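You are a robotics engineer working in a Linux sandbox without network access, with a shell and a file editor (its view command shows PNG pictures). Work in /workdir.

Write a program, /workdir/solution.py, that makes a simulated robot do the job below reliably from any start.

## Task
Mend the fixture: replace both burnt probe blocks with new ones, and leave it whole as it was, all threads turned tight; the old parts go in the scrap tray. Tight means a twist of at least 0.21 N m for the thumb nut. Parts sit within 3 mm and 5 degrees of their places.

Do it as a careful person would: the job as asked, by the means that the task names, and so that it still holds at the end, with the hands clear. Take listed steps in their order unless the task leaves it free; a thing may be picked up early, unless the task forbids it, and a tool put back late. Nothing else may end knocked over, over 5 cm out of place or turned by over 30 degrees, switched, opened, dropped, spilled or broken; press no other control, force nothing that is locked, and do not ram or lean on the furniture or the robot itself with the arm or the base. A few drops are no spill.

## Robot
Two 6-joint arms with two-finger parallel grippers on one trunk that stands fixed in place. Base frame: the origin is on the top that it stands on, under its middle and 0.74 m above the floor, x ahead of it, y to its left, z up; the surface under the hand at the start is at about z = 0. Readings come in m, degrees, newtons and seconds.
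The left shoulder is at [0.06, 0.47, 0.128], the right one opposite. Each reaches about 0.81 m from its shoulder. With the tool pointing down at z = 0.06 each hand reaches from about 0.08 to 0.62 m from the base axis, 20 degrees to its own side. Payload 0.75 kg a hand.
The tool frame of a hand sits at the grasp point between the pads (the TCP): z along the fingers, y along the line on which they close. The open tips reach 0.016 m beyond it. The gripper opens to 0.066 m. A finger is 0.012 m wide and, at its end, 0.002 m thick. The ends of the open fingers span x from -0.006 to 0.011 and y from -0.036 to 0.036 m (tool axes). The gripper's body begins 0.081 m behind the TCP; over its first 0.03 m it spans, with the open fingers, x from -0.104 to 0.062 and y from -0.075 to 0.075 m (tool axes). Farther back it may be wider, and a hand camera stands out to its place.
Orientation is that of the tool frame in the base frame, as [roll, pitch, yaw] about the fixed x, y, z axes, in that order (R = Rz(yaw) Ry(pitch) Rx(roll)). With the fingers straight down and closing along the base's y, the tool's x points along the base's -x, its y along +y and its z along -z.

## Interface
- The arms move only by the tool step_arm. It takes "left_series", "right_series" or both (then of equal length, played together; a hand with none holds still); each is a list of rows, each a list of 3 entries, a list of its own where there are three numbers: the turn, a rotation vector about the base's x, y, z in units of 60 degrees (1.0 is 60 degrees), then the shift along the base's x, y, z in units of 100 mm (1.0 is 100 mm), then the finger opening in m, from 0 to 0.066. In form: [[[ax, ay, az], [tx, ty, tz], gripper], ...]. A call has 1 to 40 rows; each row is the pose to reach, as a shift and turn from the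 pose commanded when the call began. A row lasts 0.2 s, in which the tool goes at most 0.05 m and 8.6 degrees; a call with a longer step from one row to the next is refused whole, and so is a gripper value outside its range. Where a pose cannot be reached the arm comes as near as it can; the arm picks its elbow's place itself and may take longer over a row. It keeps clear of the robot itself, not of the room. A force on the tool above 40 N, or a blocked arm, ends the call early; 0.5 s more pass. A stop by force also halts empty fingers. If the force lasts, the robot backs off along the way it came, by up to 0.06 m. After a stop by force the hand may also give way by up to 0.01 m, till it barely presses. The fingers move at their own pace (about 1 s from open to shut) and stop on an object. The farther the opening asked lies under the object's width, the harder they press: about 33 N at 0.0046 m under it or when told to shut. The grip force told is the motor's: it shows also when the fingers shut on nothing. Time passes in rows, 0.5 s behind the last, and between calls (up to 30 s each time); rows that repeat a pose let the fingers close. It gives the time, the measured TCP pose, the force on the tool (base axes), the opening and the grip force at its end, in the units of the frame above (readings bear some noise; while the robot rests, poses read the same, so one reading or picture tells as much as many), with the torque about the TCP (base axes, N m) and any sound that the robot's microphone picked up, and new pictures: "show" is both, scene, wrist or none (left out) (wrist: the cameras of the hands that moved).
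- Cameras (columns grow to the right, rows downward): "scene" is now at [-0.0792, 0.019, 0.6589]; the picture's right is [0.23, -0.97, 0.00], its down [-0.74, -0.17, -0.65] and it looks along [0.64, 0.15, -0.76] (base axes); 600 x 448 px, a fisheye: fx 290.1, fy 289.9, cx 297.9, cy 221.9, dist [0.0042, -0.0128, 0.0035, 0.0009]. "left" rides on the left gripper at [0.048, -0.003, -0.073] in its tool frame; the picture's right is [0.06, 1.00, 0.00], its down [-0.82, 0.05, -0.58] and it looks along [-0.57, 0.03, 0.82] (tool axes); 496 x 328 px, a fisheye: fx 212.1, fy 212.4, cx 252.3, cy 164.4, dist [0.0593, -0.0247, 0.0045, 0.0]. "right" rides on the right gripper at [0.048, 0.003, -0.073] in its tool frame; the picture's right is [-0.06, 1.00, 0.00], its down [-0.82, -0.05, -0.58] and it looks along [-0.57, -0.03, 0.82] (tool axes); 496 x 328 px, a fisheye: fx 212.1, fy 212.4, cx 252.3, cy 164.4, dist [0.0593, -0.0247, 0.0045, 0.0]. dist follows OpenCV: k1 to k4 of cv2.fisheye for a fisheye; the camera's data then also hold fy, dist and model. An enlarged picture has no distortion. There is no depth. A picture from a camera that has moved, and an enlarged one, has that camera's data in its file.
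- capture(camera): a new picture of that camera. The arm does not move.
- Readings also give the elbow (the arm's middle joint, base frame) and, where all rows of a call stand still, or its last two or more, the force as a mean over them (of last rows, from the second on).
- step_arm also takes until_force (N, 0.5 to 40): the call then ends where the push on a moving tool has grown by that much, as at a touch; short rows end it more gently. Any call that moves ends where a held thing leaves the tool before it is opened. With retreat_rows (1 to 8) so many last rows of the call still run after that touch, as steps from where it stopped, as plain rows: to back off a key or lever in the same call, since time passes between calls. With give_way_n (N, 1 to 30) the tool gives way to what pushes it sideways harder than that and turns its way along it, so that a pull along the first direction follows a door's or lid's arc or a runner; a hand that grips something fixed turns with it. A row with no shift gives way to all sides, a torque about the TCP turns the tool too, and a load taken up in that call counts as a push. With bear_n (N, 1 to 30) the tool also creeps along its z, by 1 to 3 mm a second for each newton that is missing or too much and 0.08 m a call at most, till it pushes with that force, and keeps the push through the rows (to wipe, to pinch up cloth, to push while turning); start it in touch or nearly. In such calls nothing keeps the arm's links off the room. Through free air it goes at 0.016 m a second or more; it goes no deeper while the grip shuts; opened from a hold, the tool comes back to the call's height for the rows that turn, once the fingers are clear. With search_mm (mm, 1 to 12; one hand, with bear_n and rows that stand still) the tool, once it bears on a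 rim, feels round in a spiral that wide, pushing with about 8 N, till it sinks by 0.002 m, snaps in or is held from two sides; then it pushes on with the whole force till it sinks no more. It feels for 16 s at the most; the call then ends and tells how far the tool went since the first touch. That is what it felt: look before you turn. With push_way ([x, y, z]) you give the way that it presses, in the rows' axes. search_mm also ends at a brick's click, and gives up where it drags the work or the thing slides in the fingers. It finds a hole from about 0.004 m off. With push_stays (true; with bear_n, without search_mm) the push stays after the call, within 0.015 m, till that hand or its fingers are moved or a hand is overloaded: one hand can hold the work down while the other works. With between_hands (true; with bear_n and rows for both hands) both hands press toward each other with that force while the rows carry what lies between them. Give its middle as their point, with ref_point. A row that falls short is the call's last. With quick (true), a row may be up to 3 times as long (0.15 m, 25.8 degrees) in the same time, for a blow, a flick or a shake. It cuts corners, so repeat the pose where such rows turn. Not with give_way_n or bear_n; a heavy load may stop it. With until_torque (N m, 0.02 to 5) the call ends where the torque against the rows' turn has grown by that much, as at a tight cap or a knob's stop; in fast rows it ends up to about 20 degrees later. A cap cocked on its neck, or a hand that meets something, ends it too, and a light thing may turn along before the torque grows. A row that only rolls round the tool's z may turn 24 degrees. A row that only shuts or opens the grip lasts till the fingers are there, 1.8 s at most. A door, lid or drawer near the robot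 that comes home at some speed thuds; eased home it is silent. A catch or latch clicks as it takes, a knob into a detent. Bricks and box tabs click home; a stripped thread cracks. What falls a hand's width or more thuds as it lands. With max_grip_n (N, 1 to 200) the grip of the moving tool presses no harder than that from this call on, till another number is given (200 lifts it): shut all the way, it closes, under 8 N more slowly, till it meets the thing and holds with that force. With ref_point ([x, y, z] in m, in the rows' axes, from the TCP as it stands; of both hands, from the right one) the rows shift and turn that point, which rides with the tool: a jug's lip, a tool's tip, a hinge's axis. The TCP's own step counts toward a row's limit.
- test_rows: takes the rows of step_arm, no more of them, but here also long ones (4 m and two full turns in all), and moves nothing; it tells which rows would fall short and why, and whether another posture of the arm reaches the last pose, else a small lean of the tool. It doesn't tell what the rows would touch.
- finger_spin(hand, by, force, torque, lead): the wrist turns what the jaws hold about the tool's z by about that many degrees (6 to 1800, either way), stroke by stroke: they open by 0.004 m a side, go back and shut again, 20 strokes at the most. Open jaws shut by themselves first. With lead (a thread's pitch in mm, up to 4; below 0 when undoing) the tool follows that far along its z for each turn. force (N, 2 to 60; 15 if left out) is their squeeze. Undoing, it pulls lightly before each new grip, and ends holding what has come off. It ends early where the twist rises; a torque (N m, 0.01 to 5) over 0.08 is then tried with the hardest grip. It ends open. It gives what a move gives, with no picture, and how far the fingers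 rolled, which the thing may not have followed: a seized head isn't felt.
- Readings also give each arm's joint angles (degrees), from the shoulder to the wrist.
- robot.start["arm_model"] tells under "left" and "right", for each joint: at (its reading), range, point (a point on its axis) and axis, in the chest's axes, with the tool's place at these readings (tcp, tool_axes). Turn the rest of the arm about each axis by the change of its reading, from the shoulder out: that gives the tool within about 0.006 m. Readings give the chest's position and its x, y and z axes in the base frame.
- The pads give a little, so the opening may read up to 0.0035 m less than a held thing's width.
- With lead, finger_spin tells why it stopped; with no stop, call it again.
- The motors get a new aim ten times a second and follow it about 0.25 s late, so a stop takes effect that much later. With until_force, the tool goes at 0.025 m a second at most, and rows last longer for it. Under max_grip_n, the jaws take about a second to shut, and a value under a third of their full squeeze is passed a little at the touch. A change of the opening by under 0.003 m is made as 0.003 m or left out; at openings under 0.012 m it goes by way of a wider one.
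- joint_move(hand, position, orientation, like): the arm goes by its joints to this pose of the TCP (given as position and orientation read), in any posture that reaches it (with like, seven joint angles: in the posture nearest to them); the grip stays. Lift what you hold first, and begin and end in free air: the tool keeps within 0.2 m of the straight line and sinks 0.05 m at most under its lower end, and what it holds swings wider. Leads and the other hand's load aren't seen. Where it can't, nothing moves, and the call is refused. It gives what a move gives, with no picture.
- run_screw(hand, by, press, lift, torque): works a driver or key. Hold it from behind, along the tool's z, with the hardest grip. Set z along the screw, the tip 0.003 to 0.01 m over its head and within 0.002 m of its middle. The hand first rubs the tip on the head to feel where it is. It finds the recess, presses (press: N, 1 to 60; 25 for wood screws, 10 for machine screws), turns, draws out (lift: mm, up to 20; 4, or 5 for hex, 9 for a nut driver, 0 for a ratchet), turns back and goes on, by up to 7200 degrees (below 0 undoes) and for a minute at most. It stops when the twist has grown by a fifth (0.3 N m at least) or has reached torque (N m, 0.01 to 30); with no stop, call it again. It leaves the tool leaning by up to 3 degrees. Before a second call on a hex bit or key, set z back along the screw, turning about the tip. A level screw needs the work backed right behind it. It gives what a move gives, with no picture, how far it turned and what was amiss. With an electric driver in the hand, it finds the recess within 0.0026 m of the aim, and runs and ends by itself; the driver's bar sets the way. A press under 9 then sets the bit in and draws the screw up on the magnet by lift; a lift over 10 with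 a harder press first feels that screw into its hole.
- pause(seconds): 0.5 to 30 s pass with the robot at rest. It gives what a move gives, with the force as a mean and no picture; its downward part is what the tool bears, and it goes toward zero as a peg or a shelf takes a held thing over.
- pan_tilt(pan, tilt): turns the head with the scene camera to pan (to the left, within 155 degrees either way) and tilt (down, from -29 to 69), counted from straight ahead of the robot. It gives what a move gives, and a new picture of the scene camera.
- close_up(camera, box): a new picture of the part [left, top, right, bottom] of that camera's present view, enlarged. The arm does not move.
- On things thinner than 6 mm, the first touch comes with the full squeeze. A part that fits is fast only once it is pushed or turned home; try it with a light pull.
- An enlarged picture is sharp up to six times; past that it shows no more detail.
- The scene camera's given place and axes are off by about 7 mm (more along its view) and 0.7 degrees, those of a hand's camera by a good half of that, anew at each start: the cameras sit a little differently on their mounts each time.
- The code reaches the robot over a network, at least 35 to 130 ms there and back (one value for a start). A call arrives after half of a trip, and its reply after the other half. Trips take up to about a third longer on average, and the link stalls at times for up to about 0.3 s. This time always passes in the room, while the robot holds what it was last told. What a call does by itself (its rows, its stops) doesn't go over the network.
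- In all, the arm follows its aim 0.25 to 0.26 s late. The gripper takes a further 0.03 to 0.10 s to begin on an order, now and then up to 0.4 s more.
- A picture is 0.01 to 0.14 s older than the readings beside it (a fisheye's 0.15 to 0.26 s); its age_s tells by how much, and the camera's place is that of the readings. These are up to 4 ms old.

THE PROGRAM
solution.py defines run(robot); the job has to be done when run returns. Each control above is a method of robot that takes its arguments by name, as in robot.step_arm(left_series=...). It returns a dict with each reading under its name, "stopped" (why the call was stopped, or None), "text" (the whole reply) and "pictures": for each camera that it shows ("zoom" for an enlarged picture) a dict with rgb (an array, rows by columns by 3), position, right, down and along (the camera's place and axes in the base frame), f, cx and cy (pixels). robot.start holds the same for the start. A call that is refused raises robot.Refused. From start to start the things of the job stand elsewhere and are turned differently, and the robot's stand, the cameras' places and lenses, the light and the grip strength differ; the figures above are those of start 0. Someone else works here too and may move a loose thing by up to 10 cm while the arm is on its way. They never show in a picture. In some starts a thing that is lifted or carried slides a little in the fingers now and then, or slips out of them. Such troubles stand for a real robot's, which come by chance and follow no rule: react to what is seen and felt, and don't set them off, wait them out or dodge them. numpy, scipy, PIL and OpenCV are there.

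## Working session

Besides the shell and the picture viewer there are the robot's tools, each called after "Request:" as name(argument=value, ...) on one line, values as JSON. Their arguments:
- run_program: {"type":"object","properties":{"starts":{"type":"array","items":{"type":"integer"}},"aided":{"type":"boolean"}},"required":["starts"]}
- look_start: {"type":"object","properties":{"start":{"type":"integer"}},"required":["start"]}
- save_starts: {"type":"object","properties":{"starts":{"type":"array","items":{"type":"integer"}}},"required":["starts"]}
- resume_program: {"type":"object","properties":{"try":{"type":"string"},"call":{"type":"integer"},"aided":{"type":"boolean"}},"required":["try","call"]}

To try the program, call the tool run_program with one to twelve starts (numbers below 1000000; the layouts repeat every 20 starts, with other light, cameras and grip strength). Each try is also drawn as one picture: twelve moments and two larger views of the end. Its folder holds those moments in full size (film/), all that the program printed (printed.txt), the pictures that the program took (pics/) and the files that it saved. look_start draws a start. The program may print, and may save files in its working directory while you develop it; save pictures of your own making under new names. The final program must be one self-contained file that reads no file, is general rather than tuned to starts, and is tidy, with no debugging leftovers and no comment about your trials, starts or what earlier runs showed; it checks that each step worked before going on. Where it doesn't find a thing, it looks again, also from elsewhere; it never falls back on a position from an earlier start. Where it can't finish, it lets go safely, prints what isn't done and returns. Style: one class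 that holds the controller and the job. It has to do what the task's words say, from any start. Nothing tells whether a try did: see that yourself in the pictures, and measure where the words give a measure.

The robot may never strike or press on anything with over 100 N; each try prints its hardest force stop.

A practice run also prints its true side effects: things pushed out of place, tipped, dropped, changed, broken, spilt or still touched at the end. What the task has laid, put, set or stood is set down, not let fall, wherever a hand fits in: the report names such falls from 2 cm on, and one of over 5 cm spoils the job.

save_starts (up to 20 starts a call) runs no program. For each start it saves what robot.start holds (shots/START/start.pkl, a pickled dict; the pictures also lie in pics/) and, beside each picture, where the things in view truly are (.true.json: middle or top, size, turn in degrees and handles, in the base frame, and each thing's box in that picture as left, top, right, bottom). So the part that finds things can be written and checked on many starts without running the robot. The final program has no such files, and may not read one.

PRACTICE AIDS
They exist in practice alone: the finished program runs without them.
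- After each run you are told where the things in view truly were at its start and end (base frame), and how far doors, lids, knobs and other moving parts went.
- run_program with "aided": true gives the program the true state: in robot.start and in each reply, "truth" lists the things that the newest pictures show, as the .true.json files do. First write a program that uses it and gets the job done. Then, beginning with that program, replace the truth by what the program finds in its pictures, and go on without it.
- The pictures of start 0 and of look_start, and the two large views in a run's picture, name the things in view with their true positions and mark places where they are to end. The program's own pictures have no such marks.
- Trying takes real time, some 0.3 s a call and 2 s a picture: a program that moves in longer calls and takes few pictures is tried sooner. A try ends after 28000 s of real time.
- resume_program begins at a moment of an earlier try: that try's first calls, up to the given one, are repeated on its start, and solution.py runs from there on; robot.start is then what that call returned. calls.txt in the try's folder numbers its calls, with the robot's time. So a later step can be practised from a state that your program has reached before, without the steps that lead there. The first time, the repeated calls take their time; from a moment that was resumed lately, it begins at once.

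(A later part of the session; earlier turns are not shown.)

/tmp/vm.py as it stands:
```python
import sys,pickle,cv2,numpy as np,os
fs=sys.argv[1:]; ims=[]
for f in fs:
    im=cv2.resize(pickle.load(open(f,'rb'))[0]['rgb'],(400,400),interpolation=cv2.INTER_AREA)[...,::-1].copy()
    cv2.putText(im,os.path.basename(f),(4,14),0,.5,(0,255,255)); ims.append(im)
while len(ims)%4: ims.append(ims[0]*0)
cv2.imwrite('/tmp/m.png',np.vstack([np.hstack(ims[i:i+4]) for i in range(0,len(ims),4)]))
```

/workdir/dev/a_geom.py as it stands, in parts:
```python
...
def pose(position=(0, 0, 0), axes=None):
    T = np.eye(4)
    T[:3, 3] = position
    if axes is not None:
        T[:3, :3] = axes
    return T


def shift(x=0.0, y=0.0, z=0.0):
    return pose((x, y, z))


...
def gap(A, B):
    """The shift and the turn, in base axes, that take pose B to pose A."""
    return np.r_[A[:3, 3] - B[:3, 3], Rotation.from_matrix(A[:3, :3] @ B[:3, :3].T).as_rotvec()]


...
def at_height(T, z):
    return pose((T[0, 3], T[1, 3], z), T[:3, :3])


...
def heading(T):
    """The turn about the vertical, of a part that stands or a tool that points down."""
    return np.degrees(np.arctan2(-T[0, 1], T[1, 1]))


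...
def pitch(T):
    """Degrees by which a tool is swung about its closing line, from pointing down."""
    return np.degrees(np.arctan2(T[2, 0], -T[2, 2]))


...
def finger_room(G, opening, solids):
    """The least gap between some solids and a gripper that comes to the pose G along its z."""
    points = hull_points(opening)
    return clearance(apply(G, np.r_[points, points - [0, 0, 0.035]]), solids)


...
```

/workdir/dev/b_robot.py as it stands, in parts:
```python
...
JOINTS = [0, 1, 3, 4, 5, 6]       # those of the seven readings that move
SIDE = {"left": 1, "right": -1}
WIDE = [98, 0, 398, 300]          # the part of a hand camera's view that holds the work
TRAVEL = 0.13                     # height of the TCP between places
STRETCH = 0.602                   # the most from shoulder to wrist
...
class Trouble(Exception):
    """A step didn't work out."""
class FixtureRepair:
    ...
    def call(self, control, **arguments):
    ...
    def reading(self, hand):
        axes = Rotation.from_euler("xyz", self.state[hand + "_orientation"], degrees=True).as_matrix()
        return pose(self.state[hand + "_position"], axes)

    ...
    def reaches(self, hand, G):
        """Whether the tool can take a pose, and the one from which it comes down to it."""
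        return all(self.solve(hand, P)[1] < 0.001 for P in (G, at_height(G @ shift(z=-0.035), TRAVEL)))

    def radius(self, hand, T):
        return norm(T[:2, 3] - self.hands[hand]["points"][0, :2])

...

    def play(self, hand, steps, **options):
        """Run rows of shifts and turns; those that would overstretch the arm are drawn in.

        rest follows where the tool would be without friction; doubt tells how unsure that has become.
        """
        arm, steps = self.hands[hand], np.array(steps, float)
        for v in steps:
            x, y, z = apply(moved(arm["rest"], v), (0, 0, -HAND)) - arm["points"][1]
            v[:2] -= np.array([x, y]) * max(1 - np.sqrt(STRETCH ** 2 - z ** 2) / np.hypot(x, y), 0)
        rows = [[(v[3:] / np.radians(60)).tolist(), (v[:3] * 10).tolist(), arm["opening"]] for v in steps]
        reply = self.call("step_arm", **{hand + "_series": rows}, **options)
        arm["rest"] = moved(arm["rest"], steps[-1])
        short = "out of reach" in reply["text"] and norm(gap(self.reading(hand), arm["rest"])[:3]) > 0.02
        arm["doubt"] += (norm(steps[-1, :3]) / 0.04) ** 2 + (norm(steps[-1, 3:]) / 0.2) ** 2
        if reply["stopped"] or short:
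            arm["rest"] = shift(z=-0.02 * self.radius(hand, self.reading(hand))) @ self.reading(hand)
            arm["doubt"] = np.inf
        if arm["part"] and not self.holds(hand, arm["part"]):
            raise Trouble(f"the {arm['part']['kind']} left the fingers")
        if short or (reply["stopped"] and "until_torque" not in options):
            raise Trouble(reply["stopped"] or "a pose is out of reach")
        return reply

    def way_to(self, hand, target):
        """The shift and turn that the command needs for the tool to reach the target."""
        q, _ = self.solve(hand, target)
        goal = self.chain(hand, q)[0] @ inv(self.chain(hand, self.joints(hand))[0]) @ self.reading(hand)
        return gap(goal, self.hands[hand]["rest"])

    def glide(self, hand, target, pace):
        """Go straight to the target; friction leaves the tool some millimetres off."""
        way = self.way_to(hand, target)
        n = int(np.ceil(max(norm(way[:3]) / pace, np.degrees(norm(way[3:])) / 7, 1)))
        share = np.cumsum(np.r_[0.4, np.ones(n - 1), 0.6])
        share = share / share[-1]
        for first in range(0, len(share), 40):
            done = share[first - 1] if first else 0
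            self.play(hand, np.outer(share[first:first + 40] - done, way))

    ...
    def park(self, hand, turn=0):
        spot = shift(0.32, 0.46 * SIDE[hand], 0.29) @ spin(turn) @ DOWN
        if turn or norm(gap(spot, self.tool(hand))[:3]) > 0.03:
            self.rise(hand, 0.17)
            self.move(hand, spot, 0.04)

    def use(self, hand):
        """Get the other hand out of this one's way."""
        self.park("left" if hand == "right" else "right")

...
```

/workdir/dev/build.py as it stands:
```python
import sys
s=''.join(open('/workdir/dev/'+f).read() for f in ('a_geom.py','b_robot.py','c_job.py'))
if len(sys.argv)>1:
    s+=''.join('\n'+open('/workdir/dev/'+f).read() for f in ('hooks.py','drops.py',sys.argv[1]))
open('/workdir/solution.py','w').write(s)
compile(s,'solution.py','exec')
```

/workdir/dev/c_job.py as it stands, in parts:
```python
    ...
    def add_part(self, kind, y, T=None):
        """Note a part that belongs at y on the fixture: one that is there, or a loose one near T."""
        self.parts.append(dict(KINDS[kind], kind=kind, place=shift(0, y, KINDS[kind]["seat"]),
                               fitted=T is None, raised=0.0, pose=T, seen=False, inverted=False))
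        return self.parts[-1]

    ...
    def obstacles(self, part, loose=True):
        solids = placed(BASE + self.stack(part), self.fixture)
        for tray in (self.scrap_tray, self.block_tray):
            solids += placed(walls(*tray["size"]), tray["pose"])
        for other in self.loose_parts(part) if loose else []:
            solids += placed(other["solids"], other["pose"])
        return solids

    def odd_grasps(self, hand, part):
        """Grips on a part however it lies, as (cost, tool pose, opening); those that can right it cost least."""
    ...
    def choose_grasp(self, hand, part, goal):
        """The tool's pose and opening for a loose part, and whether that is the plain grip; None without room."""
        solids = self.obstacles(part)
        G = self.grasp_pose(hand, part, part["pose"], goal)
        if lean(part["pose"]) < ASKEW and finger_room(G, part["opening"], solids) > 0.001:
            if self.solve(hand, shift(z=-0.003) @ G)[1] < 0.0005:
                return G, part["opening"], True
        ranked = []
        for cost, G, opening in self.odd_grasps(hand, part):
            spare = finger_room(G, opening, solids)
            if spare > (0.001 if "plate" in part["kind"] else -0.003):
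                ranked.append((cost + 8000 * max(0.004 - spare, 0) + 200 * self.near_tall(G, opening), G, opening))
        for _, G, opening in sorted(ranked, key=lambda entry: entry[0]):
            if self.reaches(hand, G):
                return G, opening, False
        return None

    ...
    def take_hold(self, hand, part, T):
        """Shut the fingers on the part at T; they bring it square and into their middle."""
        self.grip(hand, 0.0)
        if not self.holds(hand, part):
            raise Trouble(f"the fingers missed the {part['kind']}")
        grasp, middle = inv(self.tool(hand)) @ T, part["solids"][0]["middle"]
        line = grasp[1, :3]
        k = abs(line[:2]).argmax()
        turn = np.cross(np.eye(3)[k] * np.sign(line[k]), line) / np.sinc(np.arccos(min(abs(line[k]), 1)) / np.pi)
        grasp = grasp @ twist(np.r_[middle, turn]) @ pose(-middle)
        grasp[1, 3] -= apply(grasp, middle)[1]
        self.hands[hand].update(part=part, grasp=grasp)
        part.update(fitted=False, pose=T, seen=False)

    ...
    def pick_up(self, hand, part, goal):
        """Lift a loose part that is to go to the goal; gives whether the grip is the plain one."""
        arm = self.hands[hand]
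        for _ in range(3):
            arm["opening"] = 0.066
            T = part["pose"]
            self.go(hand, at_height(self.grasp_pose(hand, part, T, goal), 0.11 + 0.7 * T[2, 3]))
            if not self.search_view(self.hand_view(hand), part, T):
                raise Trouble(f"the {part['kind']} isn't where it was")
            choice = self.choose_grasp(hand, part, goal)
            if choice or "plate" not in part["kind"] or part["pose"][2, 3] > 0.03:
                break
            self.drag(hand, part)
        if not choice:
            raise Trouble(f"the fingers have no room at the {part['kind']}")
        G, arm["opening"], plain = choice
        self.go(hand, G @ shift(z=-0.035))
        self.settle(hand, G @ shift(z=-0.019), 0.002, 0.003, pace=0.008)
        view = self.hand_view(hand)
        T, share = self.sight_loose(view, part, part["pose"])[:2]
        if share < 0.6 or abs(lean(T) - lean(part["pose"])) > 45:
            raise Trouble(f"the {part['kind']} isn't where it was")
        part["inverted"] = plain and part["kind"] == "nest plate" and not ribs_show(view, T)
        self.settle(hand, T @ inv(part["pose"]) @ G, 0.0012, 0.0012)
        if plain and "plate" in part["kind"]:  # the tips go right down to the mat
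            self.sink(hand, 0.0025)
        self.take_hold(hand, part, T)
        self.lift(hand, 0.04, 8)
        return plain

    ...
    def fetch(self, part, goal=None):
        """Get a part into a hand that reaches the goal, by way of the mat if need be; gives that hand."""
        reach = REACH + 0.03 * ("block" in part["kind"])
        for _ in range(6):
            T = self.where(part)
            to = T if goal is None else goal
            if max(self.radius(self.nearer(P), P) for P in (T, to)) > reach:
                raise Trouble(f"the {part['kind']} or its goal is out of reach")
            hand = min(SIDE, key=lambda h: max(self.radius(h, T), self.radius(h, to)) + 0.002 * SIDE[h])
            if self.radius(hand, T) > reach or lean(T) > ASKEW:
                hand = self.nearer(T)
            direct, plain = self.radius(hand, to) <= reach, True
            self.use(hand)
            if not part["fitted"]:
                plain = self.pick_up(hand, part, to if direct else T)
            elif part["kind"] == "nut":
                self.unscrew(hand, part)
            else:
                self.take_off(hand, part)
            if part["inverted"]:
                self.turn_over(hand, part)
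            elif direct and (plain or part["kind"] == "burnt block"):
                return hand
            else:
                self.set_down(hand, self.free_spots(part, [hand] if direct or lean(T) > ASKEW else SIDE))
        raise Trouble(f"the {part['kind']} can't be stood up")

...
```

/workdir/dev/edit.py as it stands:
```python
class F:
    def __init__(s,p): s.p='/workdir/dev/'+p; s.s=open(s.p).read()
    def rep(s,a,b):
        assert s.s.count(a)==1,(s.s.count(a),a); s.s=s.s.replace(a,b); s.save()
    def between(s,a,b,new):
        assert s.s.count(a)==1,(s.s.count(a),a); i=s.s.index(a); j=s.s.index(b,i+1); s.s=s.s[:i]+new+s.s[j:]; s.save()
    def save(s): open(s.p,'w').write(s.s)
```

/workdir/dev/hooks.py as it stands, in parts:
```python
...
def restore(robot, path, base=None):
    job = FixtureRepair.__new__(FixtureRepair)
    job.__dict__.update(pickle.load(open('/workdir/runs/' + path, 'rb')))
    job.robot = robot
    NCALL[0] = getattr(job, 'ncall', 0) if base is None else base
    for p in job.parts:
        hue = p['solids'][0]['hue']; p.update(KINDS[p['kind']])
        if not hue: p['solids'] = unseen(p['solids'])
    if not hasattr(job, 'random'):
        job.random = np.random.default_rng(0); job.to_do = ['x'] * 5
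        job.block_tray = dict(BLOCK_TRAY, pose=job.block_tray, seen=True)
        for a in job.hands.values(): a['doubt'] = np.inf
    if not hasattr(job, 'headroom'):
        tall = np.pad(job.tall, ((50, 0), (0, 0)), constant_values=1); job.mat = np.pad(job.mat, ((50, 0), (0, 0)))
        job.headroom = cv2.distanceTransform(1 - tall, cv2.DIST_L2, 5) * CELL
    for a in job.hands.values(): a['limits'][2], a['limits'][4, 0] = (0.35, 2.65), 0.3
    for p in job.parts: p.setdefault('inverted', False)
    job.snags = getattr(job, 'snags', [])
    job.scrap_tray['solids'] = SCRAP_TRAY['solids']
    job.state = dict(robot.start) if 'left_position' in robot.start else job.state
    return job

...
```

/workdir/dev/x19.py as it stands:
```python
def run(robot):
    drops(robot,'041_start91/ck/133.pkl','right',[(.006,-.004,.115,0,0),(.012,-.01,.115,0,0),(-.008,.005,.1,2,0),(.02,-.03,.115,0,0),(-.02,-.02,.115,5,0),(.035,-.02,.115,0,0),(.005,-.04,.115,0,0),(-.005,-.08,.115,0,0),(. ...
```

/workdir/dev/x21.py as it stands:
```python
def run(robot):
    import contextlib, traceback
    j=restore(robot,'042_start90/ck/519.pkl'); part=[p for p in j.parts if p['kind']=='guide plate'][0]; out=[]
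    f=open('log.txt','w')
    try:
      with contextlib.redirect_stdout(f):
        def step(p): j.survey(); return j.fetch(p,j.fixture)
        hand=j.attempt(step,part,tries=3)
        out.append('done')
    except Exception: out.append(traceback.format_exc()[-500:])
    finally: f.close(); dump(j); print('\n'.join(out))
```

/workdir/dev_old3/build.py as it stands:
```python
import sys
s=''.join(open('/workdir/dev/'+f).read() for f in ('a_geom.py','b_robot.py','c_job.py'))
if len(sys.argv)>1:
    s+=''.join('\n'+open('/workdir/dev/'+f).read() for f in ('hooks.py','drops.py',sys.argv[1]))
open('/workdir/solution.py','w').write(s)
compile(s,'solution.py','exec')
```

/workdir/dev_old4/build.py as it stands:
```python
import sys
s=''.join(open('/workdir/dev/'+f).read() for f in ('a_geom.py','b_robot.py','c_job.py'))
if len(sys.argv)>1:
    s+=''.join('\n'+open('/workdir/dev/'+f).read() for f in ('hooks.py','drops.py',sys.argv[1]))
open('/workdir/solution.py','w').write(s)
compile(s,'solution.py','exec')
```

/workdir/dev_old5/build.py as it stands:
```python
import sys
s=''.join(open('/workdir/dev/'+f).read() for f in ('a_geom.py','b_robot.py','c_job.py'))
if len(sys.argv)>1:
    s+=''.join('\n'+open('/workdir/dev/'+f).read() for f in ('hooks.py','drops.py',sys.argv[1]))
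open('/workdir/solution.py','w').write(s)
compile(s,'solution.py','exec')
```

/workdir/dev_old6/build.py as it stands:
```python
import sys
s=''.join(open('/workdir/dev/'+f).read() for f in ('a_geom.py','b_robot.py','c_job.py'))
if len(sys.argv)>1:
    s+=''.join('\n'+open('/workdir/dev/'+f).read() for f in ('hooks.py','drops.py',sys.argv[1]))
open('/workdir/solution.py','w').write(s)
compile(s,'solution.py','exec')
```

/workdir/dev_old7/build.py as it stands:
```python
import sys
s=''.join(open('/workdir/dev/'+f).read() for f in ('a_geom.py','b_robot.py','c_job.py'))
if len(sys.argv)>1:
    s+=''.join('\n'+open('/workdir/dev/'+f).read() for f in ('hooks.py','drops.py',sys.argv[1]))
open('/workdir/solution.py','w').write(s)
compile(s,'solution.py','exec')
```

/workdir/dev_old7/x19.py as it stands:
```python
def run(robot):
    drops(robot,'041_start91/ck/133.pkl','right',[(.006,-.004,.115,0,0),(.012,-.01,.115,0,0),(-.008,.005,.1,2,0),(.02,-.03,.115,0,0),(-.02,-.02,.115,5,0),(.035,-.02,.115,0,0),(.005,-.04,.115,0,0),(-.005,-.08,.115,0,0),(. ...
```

```bash
cd /workdir; grep -v "fit#" runs/046_start90/log.txt | grep -A70 "DROP 2" | cut -c1-200; ls runs/046_start90/views; python3 /tmp/vm.py $(ls runs/046_start90/views/*.pkl | tail -12 | head -8)
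```

```text
== [302] t=685.5 DROP 2
Trouble: dropped.
== [307] t=691.9 free_hands [] -> 
   [313] sight_seated guide plate False raised 11.6
   [313] search_view guide plate True [129.7   25.78  58.44] lean 46 heading -20
== [313] t=703.6 look_for ['guide plate'] -> 
   [320] search_view guide plate True [129.03  25.2   58.87] lean 46 heading -20
   [320] choose_grasp [137.46  19.21  68.97] pitch -8 heading -116 roll -45 need 1 (0.064, False)
   [325] t=732.6 settle left n=3 ok=True miss [-0.05 -0.42  0.75 -0.25 -0.09  0.12]
   [328] t=741.7 settle left n=2 ok=True miss [ 0.13  0.25  1.07 -0.15 -0.27  0.06]
== [330] t=745.6 pick_up ['left', 'guide plate'] -> False
   [330] choose_landing [434. 404.] lean 0 tool pitch 2 heading -90
   [335] sight_held tips in part [ 0.02 -0.17 -0.97] pitch 1.6 heading -90.0
   [337] t=763.9 settle left n=2 ok=True miss [-0.43  0.64  0.74 -0.15  0.11  0.03]
   [339] lower 4.3 lag 6.1
== [342] t=774.1 set_down ['left'] -> 
   [345] search_view guide plate True [434.65 402.28   4.24] lean 0 heading -0
   [345] choose_grasp [434.64 398.58  21.74] pitch 0 heading -90 roll 0 need 0 (0.066, True)
   [349] t=786.8 settle left n=1 ok=True miss [ 1.82 -0.09  0.29  0.08 -0.29  0.28]
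   [352] t=795.8 settle left n=2 ok=True miss [ 0.11  0.61 -0.61  0.09 -0.1  -0.03]
== [355] t=802.6 pick_up ['left', 'guide plate'] -> True
== [360] t=812.3 DROP 3
Trouble: dropped.
== [365] t=818.7 free_hands [] -> 
   [368] sight_seated guide plate False raised 11.6
   [368] search_view guide plate True [94.13 13.03 52.6 ] lean 42 heading -133
== [368] t=822.1 look_for ['guide plate'] -> 
   [374] search_view guide plate True [93.77  9.81 53.48] lean 42 heading -134
   [374] choose_grasp [85.31  0.41 68.18] pitch -16 heading -35 roll 40 need -3 (0.064, False)
   [375] step_arm: left hand out of reach, approached as far as the arm can: row 7 (row 7: the arm would meet the robot's body; short by 0.009 m and 8.0 degrees)
   [376] step_arm: left hand out of reach, approached as far as the arm can: row 2 (row 2: the arm would meet the robot's body; short by 0.022 m and 0.0 degrees)
Trouble: a pose is out of reach.
== [380] t=839.9 free_hands [] -> 
   [383] sight_seated guide plate False raised 11.6
   [383] search_view guide plate True [94.24 13.46 53.07] lean 42 heading -134
== [383] t=844.0 look_for ['guide plate'] -> 
   [389] search_view guide plate True [94.48 11.33 53.13] lean 42 heading -133
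   [389] choose_grasp [84.53  1.   69.61] pitch -16 heading -35 roll 41 need -3 (0.064, False)
   [390] step_arm: left hand out of reach, approached as far as the arm can: row 7 (row 7: the arm would meet the robot's body; short by 0.009 m and 9.0 degrees)
   [391] step_arm: left hand out of reach, approached as far as the arm can: row 1 (row 1: the arm would meet the robot's body; short by 0.007 m and 0.0 degrees)
Trouble: a pose is out of reach.
== [395] t=862.4 free_hands [] -> 
   [398] sight_seated guide plate False raised 11.6
   [398] search_view guide plate True [90.29 16.14 52.86] lean 40 heading -133
== [398] t=866.3 look_for ['guide plate'] -> 
   [404] search_view guide plate True [89.48 12.88 51.89] lean 40 heading -133
   [404] choose_grasp [83.61  2.87 67.18] pitch -8 heading -32 roll 37 need 9 (0.064, False)
   [405] step_arm: left hand out of reach, approached as far as the arm can: row 7 (row 7: the arm is stretched; short by 0.003 m and 3.0 degrees)
   [406] step_arm: left hand out of reach, approached as far as the arm can: row 1 (row 1: the arm would meet the robot's body; short by 0.004 m and 0.0 degrees)
Trouble: a pose is out of reach.
== [410] t=884.9 free_hands [] -> 
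   [413] sight_seated guide plate False raised 11.6
   [413] search_view guide plate True [90.18 15.4  52.1 ] lean 40 heading -133
== [413] t=889.0 look_for ['guide plate'] -> 
   [418] search_view guide plate True [91.   11.28 52.11] lean 40 heading -133
   [418] choose_grasp [85.14  1.26 67.4 ] pitch -8 heading -32 roll 37 need 9 (0.064, False)
   [419] step_arm: left hand out of reach, approached as far as the arm can: row 7 (row 7: the arm would meet the robot's body; short by 0.003 m and 3.0 degrees)
   [420] step_arm: left hand out of reach, approached as far as the arm can: row 2 (row 2: the arm would meet the robot's body; short by 0.019 m and 0.0 degrees)
Trouble: a pose is out of reach.
== [424] t=905.8 free_hands [] -> 
   [427] sight_seated guide plate False raised 11.6
   [427] search_view guide plate True [90.12 15.7  52.31] lean 40 heading -133
== [427] t=909.9 look_for ['guide plate'] -> 
   [432] search_view guide plate True [91.14 12.83 52.42] lean 40 heading -133
   [432] choose_grasp [85.28  2.8  67.7 ] pitch -8 heading -32 roll 37 need 9 (0.064, False)
   [433] step_arm: left hand out of reach, approached as far as the arm can: row 7 (row 7: the arm would meet the robot's body; short by 0.003 m and 3.0 degrees)
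   [434] step_arm: left hand out of reach, approached as far as the arm can: row 1 (row 1: the arm would meet the robot's body; short by 0.005 m and 0.0 degrees)
Trouble: a pose is out of reach.
203_guide.pkl
208_guide.pkl
232_guide.pkl
259_guide.pkl
265_guide.pkl
288_guide.pkl
313_guide.pkl
320_guide.pkl
345_guide.pkl
368_guide.pkl
374_guide.pkl
383_guide.pkl
389_guide.pkl
398_guide.pkl
404_guide.pkl
413_guide.pkl
418_guide.pkl
427_guide.pkl
432_guide.pkl
```

View /tmp/m.png

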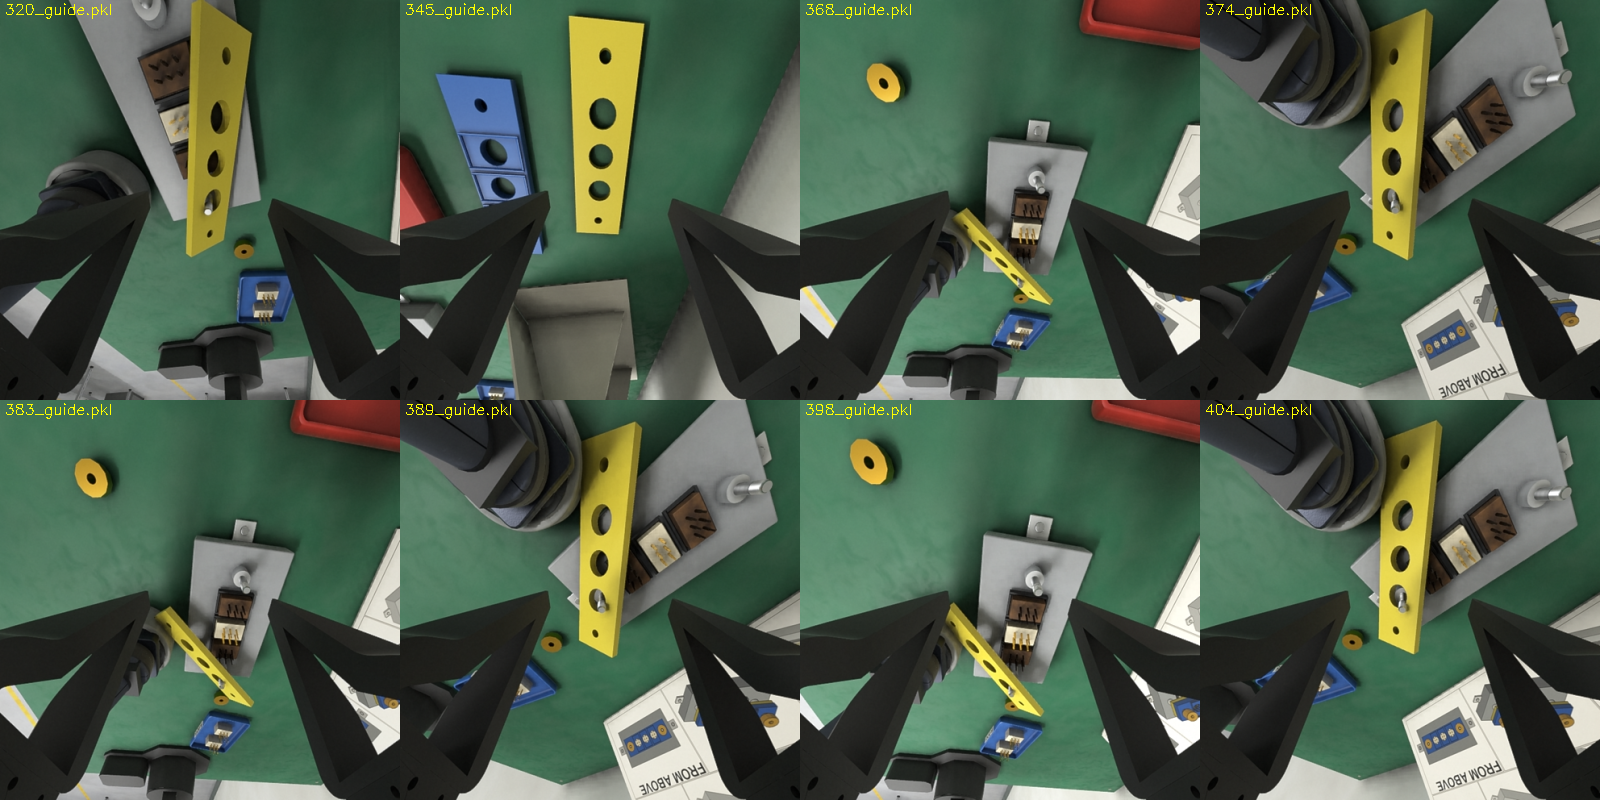

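```bash
cd /workdir; cat > dev/x23.py <<'E'
def run(robot):
    j=restore(robot,'046_start90/ck/368.pkl'); p=[p for p in j.parts if p['kind']=='guide plate'][0]
    sol=j.obstacles(p); n=0
    for h in ('left','right'):
        seen=set()
        for c,G,o in sorted(j.odd_grasps(h,p),key=lambda e:e[0]):
            key=(round(pitch(G)),round(heading(G)/90))
            if key in seen or finger_room(G,o,sol)<.001 or not j.reaches(h,G): continue
            seen.add(key)
            rows=[[(v[3:]/np.radians(60)).tolist(),(v[:3]*10).tolist(),.066] for v in (j.way_to(h,P) for P in (at_height(G@shift(z=-.035),TRAVEL),G))]
            r=robot.test_rows(**{h+'_series':rows})
            print(h,key,round(c),r['text'][:150].replace('\n',' | '), [k for k in r if k!='text'] if not n else ''); n+=1
E
python3 dev/build.py x23.py
```

```text
(no output)
```

Request:
resume_program(try="046_start90", call=368)

```text
start 90: the program ran to its end; ended at 826 s after 24 calls; force stops 0; side effects: pf guide is still touched; picture: runs/047_start90/film.png
truly, at the start (base frame, m): probe block middle [0.169, -0.248, 0.023], turned -103.0 degrees; probe block middle [0.125, 0.05, 0.049], turned -90.0 degrees; probe block middle [0.155, -0.306, 0.023], turned -103.0 degrees; guide plate middle [0.125, 0.05, 0.053], turned -90.0 degrees; nest plate middle [0.125, 0.05, 0.063], turned -90.0 degrees; thumb nut middle [0.125, 0.12, 0.075], turned -90.0 degrees; thumb nut middle [0.125, -0.02, 0.075], turned -90.0 degrees; burnt probe block middle [0.125, 0.084, 0.049], turned -90.0 degrees; burnt probe block middle [0.125, 0.016, 0.049], turned -90.0 degrees; scrap tray inside top [0.205, 0.32, 0.004], turned -90.0 degrees; leaflet middle [0.427, -0.005, 0.133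], turned -80.0 degrees; block tray middle [0.162, -0.277, 0.008], turned -103.0 degrees; scrap tray middle [0.205, 0.32, 0.013], turned -90.0 degrees
truly, at the end (base frame, m): probe block middle [0.169, -0.248, 0.023], turned -103.0 degrees; probe block middle [0.125, 0.05, 0.049], turned -90.0 degrees; probe block middle [0.155, -0.306, 0.023], turned -103.0 degrees; guide plate middle [0.095, 0.004, 0.053], turned -43.0 degrees; thumb nut middle [-0.033, 0.188, 0.008], turned 173.0 degrees; thumb nut middle [0.147, -0.137, 0.008], turned -132.0 degrees; burnt probe block middle [0.125, 0.084, 0.049], turned -90.0 degrees; burnt probe block middle [0.125, 0.016, 0.049], turned -90.0 degrees; scrap tray inside top [0.205, 0.32, 0.004], turned -90.0 degrees; scrap tray middle [0.205, 0.32, 0.013], turned -90.0 degrees; leaflet middle [0.427, -0.005, 0.133], turned -80.0 degrees; block tray middle [0.162, -0.277, 0.008], turned -103.0 degrees
 would fall short: row 1, 2 (row 1: the arm would meet the robot's body; short by 0.067 m and 29.0 degrees; no clear posture reaches the last 
left (34, 2) 43 left hand would fall short: row 1, 2 (row 1: the arm would meet the robot's body; short by 0.102 m and 99.0 degrees; no clear posture reaches the last 
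left (-50, 0) 43 left hand would fall short: row 1, 2 (row 1: the arm would meet the robot's body; short by 0.055 m and 26.0 degrees; no clear posture reaches the last 
right (9, 2) 22 right hand would fall short: row 1, 2 (row 1: the arm would meet the robot's body; short by 0.056 m and 16.0 degrees; no clear posture reaches the las 
right (0, 2) 22 right hand would fall short: row 1, 2 (row 1: the arm would meet the robot's body; short by 0.022 m and 7.0 degrees; no clear posture reaches the last 
right (-8, 2) 26 right hand would fall short: row 2 (row 2: the arm would meet the robot's body; short by 0.034 m and 0.0 degrees; no clear posture reaches the last po 
right (-8, 0) 28 every row is in reach 
right (17, 2) 28 right hand would fall short: row 1, 2 (row 1: the arm would meet the robot's body; short by 0.08 m and 21.0 degrees; no clear posture reaches the last 
right (0, 0) 29 every row is in reach 
right (26, 2) 32 right hand would fall short: row 1, 2 (row 1: the arm would meet the robot's body; short by 0.09 m and 22.0 degrees; no clear posture reaches the last 
right (9, 0) 33 every row is in reach 
right (-16, 0) 33 right hand would fall short: row 1, 2 (row 1: the arm would meet the robot's body; short by 0.009 m and 1.0 degrees; no clear posture reaches the last 
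right (34, 2) 36 right hand would fall short: row 1, 2 (row 1: the arm would meet the robot's body; short by 0.092 m and 22.0 degrees; no clear posture reaches the las 
right (-25, 0) 38 right hand would fall short: row 1, 2 (row 1: the arm would meet the robot's body; short by 0.026 m and 3.0 degrees; no clear posture reaches the last 
right (-33, 0) 42 right hand would fall short: row 1, 2 (row 1: the arm would meet the robot's body; short by 0.041 m and 5.0 degrees; no clear posture reaches the last 
right (-42, 0) 46 right hand would fall short: row 1, 2 (row 1: the arm would meet the robot's body; short by 0.058 m and 8.0 degrees; no clear posture reaches the last 
right (-50, 0) 50 right hand would fall short: row 1, 2 (row 1: the arm would meet the robot's body; short by 0.078 m and 12.0 degrees; no clear posture reaches the las 
right (34, 0) 71 every row is in reach
```

```bash
cd /workdir/dev; python3 - <<'E'
from edit import F
f=F('b_robot.py')
f.rep('''SIDE = {"left": 1, "right": -1}
''','''SIDE = {"left": 1, "right": -1}
OTHER = {"left": "right", "right": "left"}
''')
f.rep('''        self.park("left" if hand == "right" else "right")''','''        self.park(OTHER[hand])''')
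f.rep('''    def play(self, hand, steps, **options):''','''    def series(self, hand, steps):
        opening = self.hands[hand]["opening"]
        return {hand + "_series": [[(v[3:] / np.radians(60)).tolist(), (v[:3] * 10).tolist(), opening] for v in steps]}

    def play(self, hand, steps, **options):''')
f.rep('''        rows = [[(v[3:] / np.radians(60)).tolist(), (v[:3] * 10).tolist(), arm["opening"]] for v in steps]
        reply = self.call("step_arm", **{hand + "_series": rows}, **options)
''','''        reply = self.call("step_arm", **self.series(hand, steps), **options)
''')
f.rep('''    def glide(self, hand, target, pace):''','''    def clears_body(self, hand, G):
        """Whether the robot's own body lets the tool come down to a pose."""
        steps = [self.way_to(hand, P) for P in (at_height(G @ shift(z=-0.035), TRAVEL), G)]
        return "robot's body" not in self.call("test_rows", **self.series(hand, steps))["text"]

    def glide(self, hand, target, pace):''')
f=F('c_job.py')
f.rep('''            if self.reaches(hand, G):
                return G, opening, False''','''            if self.reaches(hand, G) and self.clears_body(hand, G):
                return G, opening, False''')
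f.rep('''pose=T, seen=False, inverted=False))''','''pose=T, seen=False, inverted=False, balked=None))''')
f.rep('''        if not choice:
            raise Trouble(f"the fingers have no room''','''        part["balked"] = None if choice else hand
        if not choice:
            raise Trouble(f"the fingers have no room''')
f.rep('''            direct, plain = self.radius(hand, to) <= reach, True
''','''            if hand == part["balked"] and self.radius(OTHER[hand], T) <= reach:
                hand = OTHER[hand]
            direct, plain = self.radius(hand, to) <= reach, True
''')
f=F('hooks.py')
f.rep("p.setdefault('inverted', False)","p.setdefault('inverted', False); p.setdefault('balked', None)")
E
sed -i "s#042_start90/ck/519#046_start90/ck/368#; s/tries=3/tries=5/" x21.py; python3 build.py x21.py
```

```text
(no output)
```

Request:
resume_program(try="046_start90", call=368)

```text
start 90: the program ran to its end; ended at 918 s after 74 calls; force stops 0; side effects: pf guide is still touched; picture: runs/048_start90/film.png
truly, at the start (base frame, m): probe block middle [0.169, -0.248, 0.023], turned -103.0 degrees; probe block middle [0.125, 0.05, 0.049], turned -90.0 degrees; probe block middle [0.155, -0.306, 0.023], turned -103.0 degrees; guide plate middle [0.125, 0.05, 0.053], turned -90.0 degrees; nest plate middle [0.125, 0.05, 0.063], turned -90.0 degrees; thumb nut middle [0.125, 0.12, 0.075], turned -90.0 degrees; thumb nut middle [0.125, -0.02, 0.075], turned -90.0 degrees; burnt probe block middle [0.125, 0.084, 0.049], turned -90.0 degrees; burnt probe block middle [0.125, 0.016, 0.049], turned -90.0 degrees; scrap tray inside top [0.205, 0.32, 0.004], turned -90.0 degrees; leaflet middle [0.427, -0.005, 0.133], turned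 -80.0 degrees; block tray middle [0.162, -0.277, 0.008], turned -103.0 degrees; scrap tray middle [0.205, 0.32, 0.013], turned -90.0 degrees
truly, at the end (base frame, m): probe block middle [0.169, -0.248, 0.023], turned -103.0 degrees; probe block middle [0.125, 0.05, 0.049], turned -90.0 degrees; probe block middle [0.155, -0.306, 0.023], turned -103.0 degrees; guide plate middle [0.095, 0.005, 0.053], turned -43.0 degrees; nest plate middle [0.345, 0.36, 0.006], turned -91.0 degrees; thumb nut middle [-0.033, 0.188, 0.008], turned 173.0 degrees; thumb nut middle [0.147, -0.137, 0.008], turned -132.0 degrees; burnt probe block middle [0.125, 0.084, 0.049], turned -90.0 degrees; burnt probe block middle [0.125, 0.016, 0.049], turned -90.0 degrees; scrap tray inside top [0.205, 0.32, 0.004], turned -90.0 degrees; block tray middle [0.162, -0.277, 0.008], turned -103.0 degrees; leaflet middle [0.427, -0.005, 0.133], turned -80.0 degrees; scrap tray middle [0.205, 0.32, 0.013], turned -90.0 degrees
Traceback (most recent call last):
  File "solution.py", line 1887, in run
    hand=j.attempt(step,part,tries=5)
  File "solution.py", line 1678, in attempt
    raise Trouble(f"a step failed {tries} times")
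<run_path>.Trouble: a step failed 5 times
```

```bash
cd /workdir; grep -v "fit#" runs/048_start90/log.txt | cut -c1-200
```

```text
   [374] search_view guide plate True [90.22 11.89 52.96] lean 40 heading -133
   [376] choose_grasp [85.5   2.97 66.3 ] pitch -8 heading -32 roll 37 need 9 (0.064, False)
   [377] step_arm: left hand out of reach, approached as far as the arm can: row 7 (row 7: joint 5 at its end (1 is at the shoulder); short by 0.003 m and 3.0 degrees)
   [378] step_arm: left hand out of reach, approached as far as the arm can: row 1 (row 1: the arm would meet the robot's body; short by 0.006 m and 0.0 degrees)
Trouble: a pose is out of reach.
== [382] t=839.4 free_hands [] -> 
   [385] sight_seated guide plate False raised 11.6
   [385] search_view guide plate True [90.45 15.48 52.38] lean 40 heading -133
== [385] t=843.5 look_for ['guide plate'] -> 
   [391] search_view guide plate True [89.89 12.73 51.75] lean 40 heading -133
   [392] choose_grasp [84.06  2.7  67.05] pitch -8 heading -32 roll 37 need 9 (0.064, False)
   [393] step_arm: left hand out of reach, approached as far as the arm can: row 7 (row 7: the arm is stretched; short by 0.004 m and 3.0 degrees)
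   [394] step_arm: left hand out of reach, approached as far as the arm can: row 2 (row 2: the arm would meet the robot's body; short by 0.018 m and 0.0 degrees)
Trouble: a pose is out of reach.
== [398] t=861.3 free_hands [] -> 
   [401] sight_seated guide plate False raised 11.6
   [401] search_view guide plate True [90.29 15.34 52.01] lean 40 heading -133
== [401] t=865.5 look_for ['guide plate'] -> 
   [408] search_view guide plate True [90.47 12.19 52.04] lean 40 heading -133
   [409] choose_grasp [84.62  2.14 67.32] pitch -8 heading -32 roll 37 need 9 (0.064, False)
   [410] step_arm: left hand out of reach, approached as far as the arm can: row 7 (row 7: the arm would meet the robot's body; short by 0.003 m and 3.0 degrees)
   [411] step_arm: left hand out of reach, approached as far as the arm can: row 2 (row 2: the arm would meet the robot's body; short by 0.014 m and 0.0 degrees)
Trouble: a pose is out of reach.
== [415] t=885.2 free_hands [] -> 
   [418] sight_seated guide plate False raised 11.6
   [418] search_view guide plate True [90.21 15.54 52.29] lean 40 heading -133
== [418] t=889.4 look_for ['guide plate'] -> 
   [423] search_view guide plate True [91.8  12.13 52.2 ] lean 40 heading -133
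   [428] choose_grasp [79.94  6.67 66.59] pitch 9 heading 148 roll -37 need -8 (0.064, False)
   [430] step_arm: left hand out of reach, approached as far as the arm can: row 9 (row 9: the arm would meet the robot's body; short by 0.001 m and 6.0 degrees)
   [432] step_arm: left hand out of reach, approached as far as the arm can: row 2 (row 2: the arm would meet the robot's body; short by 0.011 m and 2.0 degrees)
   [433] step_arm: left hand out of reach, approached as far as the arm can: row 2 (row 2: the arm would meet the robot's body; short by 0.01 m and 3.0 degrees)
   [434] step_arm: left hand out of reach, approached as far as the arm can: row 2 (row 2: the arm would meet the robot's body; short by 0.009 m and 3.0 degrees)
   [435] step_arm: left hand out of reach, approached as far as the arm can: row 2 (row 2: the arm would meet the robot's body; short by 0.01 m and 3.0 degrees)
   [436] step_arm: left hand out of reach, approached as far as the arm can: row 2 (row 2: the arm would meet the robot's body; short by 0.01 m and 4.0 degrees)
   [437] step_arm: left hand out of reach, approached as far as the arm can: row 1 (row 1: the arm would meet the robot's body; short by 0.005 m and 3.0 degrees)
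   [437] t=913.2 settle left n=6 ok=True miss [-2.37 -3.29 -1.5  -8.51 -2.28 22.4 ]
   [439] step_arm: left hand out of reach, approached as far as the arm can: row 1 (row 1: the arm would meet the robot's body; short by 0.008 m and 3.0 degrees)
Trouble: a pose is out of reach.
   [441] step_arm: left hand out of reach, approached as far as the arm can: row 6 (row 6: the arm would meet the robot's body; short by 0.005 m and 0.0 degrees)
   [442] step_arm: left hand out of reach, approached as far as the arm can: row 1 (row 1: the arm would meet the robot's body; short by 0.008 m and 0.0 degrees)
Trouble: a pose is out of reach.
```

```bash
cd /workdir/dev; python3 - <<'E'
from edit import F
f=F('b_robot.py')
f.rep('''    def play(self, hand, steps, **options):''','''    def play(self, hand, steps, slack=0.0, **options):''')
f.rep('''norm(gap(self.reading(hand), arm["rest"])[:3]) > 0.02''','''norm(gap(self.reading(hand), arm["rest"])[:3]) >= slack''')
f.rep('''            self.play(hand, np.outer(share[first:first + 40] - done, way))''','''            self.play(hand, np.outer(share[first:first + 40] - done, way), slack=0.02)''')
f.rep('''return "robot's body" not in''','''return "fall short" not in''')
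f=F('c_job.py')
f.rep('''        part["balked"] = None if choice else hand
''','''        part["balked"] = None if choice and choice[2] else hand  # if an odd grip fails, the other hand gets its turn
''')
f.rep('''        part.update(fitted=False, pose=T, seen=False)''','''        part.update(fitted=False, pose=T, seen=False, balked=None)''')
E
python3 build.py x21.py
```

```text
(no output)
```

Request:
resume_program(try="046_start90", call=368)

```text
start 90: the program ran to its end; ended at 996 s after 105 calls; force stops 0; side effects: pf guide is still touched; picture: runs/049_start90/film.png
truly, at the start (base frame, m): probe block middle [0.169, -0.248, 0.023], turned -103.0 degrees; probe block middle [0.125, 0.05, 0.049], turned -90.0 degrees; probe block middle [0.155, -0.306, 0.023], turned -103.0 degrees; guide plate middle [0.125, 0.05, 0.053], turned -90.0 degrees; nest plate middle [0.125, 0.05, 0.063], turned -90.0 degrees; thumb nut middle [0.125, 0.12, 0.075], turned -90.0 degrees; thumb nut middle [0.125, -0.02, 0.075], turned -90.0 degrees; burnt probe block middle [0.125, 0.084, 0.049], turned -90.0 degrees; burnt probe block middle [0.125, 0.016, 0.049], turned -90.0 degrees; scrap tray inside top [0.205, 0.32, 0.004], turned -90.0 degrees; leaflet middle [0.427, -0.005, 0.133], turned -80.0 degrees; block tray middle [0.162, -0.277, 0.008], turned -103.0 degrees; scrap tray middle [0.205, 0.32, 0.013], turned -90.0 degrees
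truly, at the end (base frame, m): probe block middle [0.169, -0.248, 0.023], turned -103.0 degrees; probe block middle [0.125, 0.05, 0.049], turned -90.0 degrees; probe block middle [0.155, -0.306, 0.023], turned -103.0 degrees; guide plate middle [-0.049, -0.192, 0.037], turned -90.0 degrees; nest plate middle [0.345, 0.36, 0.006], turned -91.0 degrees; thumb nut middle [-0.033, 0.188, 0.008], turned 173.0 degrees; thumb nut middle [0.147, -0.137, 0.008], turned -132.0 degrees; burnt probe block middle [0.125, 0.084, 0.049], turned -90.0 degrees; burnt probe block middle [0.125, 0.016, 0.049], turned -90.0 degrees; scrap tray inside top [0.205, 0.32, 0.004], turned -90.0 degrees; block tray middle [0.162, -0.277, 0.008], turned -103.0 degrees; scrap tray middle [0.205, 0.32, 0.013], turned -90.0 degrees
done
```

```bash
cd /workdir; grep -v "fit#" runs/049_start90/log.txt | cut -c1-200
```

```text
   [374] search_view guide plate True [90.09 11.67 52.96] lean 40 heading -133
   [404] choose_grasp None
Trouble: the fingers have no room at the guide plate.
== [408] t=840.5 free_hands [] -> 
   [411] sight_seated guide plate False raised 11.6
   [411] search_view guide plate True [90.44 15.49 52.48] lean 40 heading -133
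== [411] t=844.0 look_for ['guide plate'] -> 
   [418] search_view guide plate True [91.16 13.89 52.09] lean 40 heading -132
   [419] choose_grasp [95.84 -0.68 65.02] pitch 34 heading -32 roll 37 need 51 (0.064, False)
   [423] t=873.7 settle right n=2 ok=True miss [-0.48 -0.73 -0.15 -0.01 -0.1   0.13]
   [425] t=878.9 settle right n=1 ok=True miss [ 0.08  0.44  0.86  0.34  0.03 -0.14]
== [427] t=882.9 pick_up ['right', 'guide plate'] -> False
   [427] choose_landing [ -56. -176.] lean 17 tool pitch 34 heading -90
   [430] step_arm: right hand out of reach, approached as far as the arm can: row 23 (row 23: joint 6 at its end (1 is at the shoulder); short by 0.008 m and 4.0 degrees)
Trouble: a pose is out of reach.
   [432] choose_landing [ -56. -176.] lean 17 tool pitch 34 heading -90
   [436] sight_held tips in part [-0.26  1.53  6.9 ] pitch 55.6 heading 89.1
   [438] t=917.9 settle right n=2 ok=True miss [-0.02  0.82 -0.12 -0.04 -0.    0.01]
   [445] lower -12.3 lag 1.2
== [448] t=941.7 set_down ['right'] -> 
== [450] t=944.4 free_hands [] -> 
   [453] search_view guide plate True [ -55.56 -180.59    2.15] lean 0 heading -180
== [453] t=948.9 look_for ['guide plate'] -> 
   [461] search_view guide plate True [ -55.51 -180.3     1.66] lean 0 heading -180
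   [461] choose_grasp [ -55.53 -176.6    19.16] pitch 0 heading 90 roll 0 need 0 (0.066, True)
   [466] t=976.3 settle right n=2 ok=True miss [ 0.04  0.13 -0.36 -0.31 -0.12 -0.04]
   [470] t=989.4 settle right n=3 ok=True miss [ 0.09  0.33 -0.26  0.1   0.06 -0.03]
== [473] t=996.2 pick_up ['right', 'guide plate'] -> True
```

```bash
cd /workdir; python3 dev/build.py x19.py
```

```text
(no output)
```

Request:
resume_program(try="041_start91", call=133)

```text
start 91: the program ran to its end; ended at 1922 s after 733 calls; force stops 1, the hardest at 44 N; side effects: none; picture: runs/050_start91/film.png
truly, at the start (base frame, m): probe block middle [0.156, -0.232, 0.023], turned -61.0 degrees; probe block middle [0.225, 0.0, 0.049], turned -90.0 degrees; probe block middle [0.185, -0.284, 0.023], turned -61.0 degrees; guide plate middle [0.225, 0.0, 0.053], turned -90.0 degrees; nest plate middle [0.225, 0.0, 0.063], turned -90.0 degrees; thumb nut middle [0.225, 0.07, 0.075], turned -90.0 degrees; thumb nut middle [0.225, -0.07, 0.075], turned -90.0 degrees; burnt probe block middle [0.225, 0.034, 0.049], turned -90.0 degrees; burnt probe block middle [0.225, -0.034, 0.049], turned -90.0 degrees; scrap tray inside top [0.305, 0.27, 0.004], turned -90.0 degrees; leaflet middle [0.498, -0.006, 0.133], turned -91.0 degrees; block tray middle [0.171, -0.258, 0.008], turned -61.0 degrees; scrap tray middle [0.305, 0.27, 0.013], turned -90.0 degrees
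truly, at the end (base frame, m): probe block middle [0.156, -0.232, 0.023], turned -61.0 degrees; probe block middle [0.225, 0.0, 0.049], turned -90.0 degrees; probe block middle [0.185, -0.284, 0.023], turned -61.0 degrees; guide plate middle [0.226, 0.0, 0.053], turned -90.0 degrees; nest plate middle [0.301, -0.446, 0.006], turned 92.0 degrees; thumb nut middle [0.189, 0.191, 0.008], turned -130.0 degrees; thumb nut middle [0.259, -0.186, 0.008], turned -136.0 degrees; burnt probe block middle [0.225, 0.034, 0.049], turned -90.0 degrees; burnt probe block middle [0.225, -0.034, 0.049], turned -90.0 degrees; scrap tray inside top [0.305, 0.27, 0.004], turned -90.0 degrees; block tray middle [0.171, -0.258, 0.008], turned -61.0 degrees; scrap tray middle [0.305, 0.27, 0.013], turned -90.0 degrees; leaflet middle [0.498, -0.006, 0.133], turned -91.0 degrees
   found [326.92 -16.97   0.23] lean 0 head 2
drop 0 [136] recovered after 38 calls 78s
   found [337.57 -24.13   2.2 ] lean 0 head 171
drop 1 [177] recovered after 122 calls 284s
   found [156.24   8.72  20.41] lean 37 head -175
   found [156.81   8.15  19.25] lean 39 head -175
   found [120.02   5.45   3.28] lean 0 head -176
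   found [119.77   5.02   3.81] lean 0 head -176
drop 2 [303] recovered after 160 calls 312s
   found [335.11 -26.51   2.25] lean 0 head -2
drop 3 [467] recovered after 152 calls 364s
   found [131.98 -76.29  -0.38] lean 0 head 16
   found [ 308.25 -298.71    2.57] lean 0 head 25
   found [  46.54 -179.66   -0.56] lean 0 head 1
   found [ 312.16 -466.88    3.24] lean 0 head 4
   found [  46.73 -178.64   -1.13] lean 0 head 0
Traceback (most recent call last):
  File "solution.py", line 1875, in drops
    hand=j.attempt(step,part,tries=6)
  File "solution.py", line 1678, in attempt
    raise Trouble(f"a step failed {tries} times")
<run_path>.Trouble: a step failed 6 times
```

```bash
cd /workdir; grep -E "Trouble|DROP|turn_over|drag|STOP|step_arm" runs/050_start91/log.txt | cut -c1-200
```

```text
== [136] t=333.0 DROP 0
Trouble: dropped.
== [162] t=385.2 drag ['right', 'nest plate'] -> 
== [177] t=417.2 DROP 1
Trouble: dropped.
== [252] t=596.2 turn_over ['right', 'nest plate'] -> 
== [286] t=675.2 turn_over ['right', 'nest plate'] -> 
== [303] t=707.6 DROP 2
Trouble: dropped.
   [344] step_arm: left hand out of reach, approached as far as the arm can: row 1 (row 1: the arm would meet the robot's body; short by 0.004 m and 0.0 degrees)
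Trouble: a pose is out of reach.
   [374] step_arm: right hand out of reach, approached as far as the arm can: row 13 (row 13: the arm would meet the robot's body; short by 0.009 m and 1.0 degrees)
Trouble: a pose is out of reach.
   [395] step_arm: right hand out of reach, approached as far as the arm can: row 3 (row 3: the arm would meet the robot's body; short by 0.007 m and 1.0 degrees)
Trouble: a pose is out of reach.
== [450] t=994.7 turn_over ['right', 'nest plate'] -> 
== [467] t=1026.5 DROP 3
Trouble: dropped.
== [494] t=1084.0 drag ['right', 'nest plate'] -> 
== [532] t=1185.7 turn_over ['right', 'nest plate'] -> 
== [567] t=1272.2 turn_over ['right', 'nest plate'] -> 
== [604] t=1360.3 turn_over ['right', 'nest plate'] -> 
== [622] t=1396.8 DROP 4
Trouble: dropped.
   [689] STOPPED step_arm stopped in row 8 (right hand): the force on the tool passed its limit at 44 N (the reading
Trouble: stopped in row 8 (right hand): the force on the tool passed its limit at 44 N (the readings are from after the stop); the commanded pose is now the measured one.
Trouble: there is no room for the nest plate.
   [769] STOPPED step_arm stopped in row 20 (right hand): the held thing left the tool; the commanded pose is now th
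Trouble: stopped in row 20 (right hand): the held thing left the tool; the commanded pose is now the measured one.
Trouble: there is no room for the nest plate.
== [861] t=1916.7 turn_over ['right', 'nest plate'] -> 
Trouble: the nest plate isn't where it was.
```

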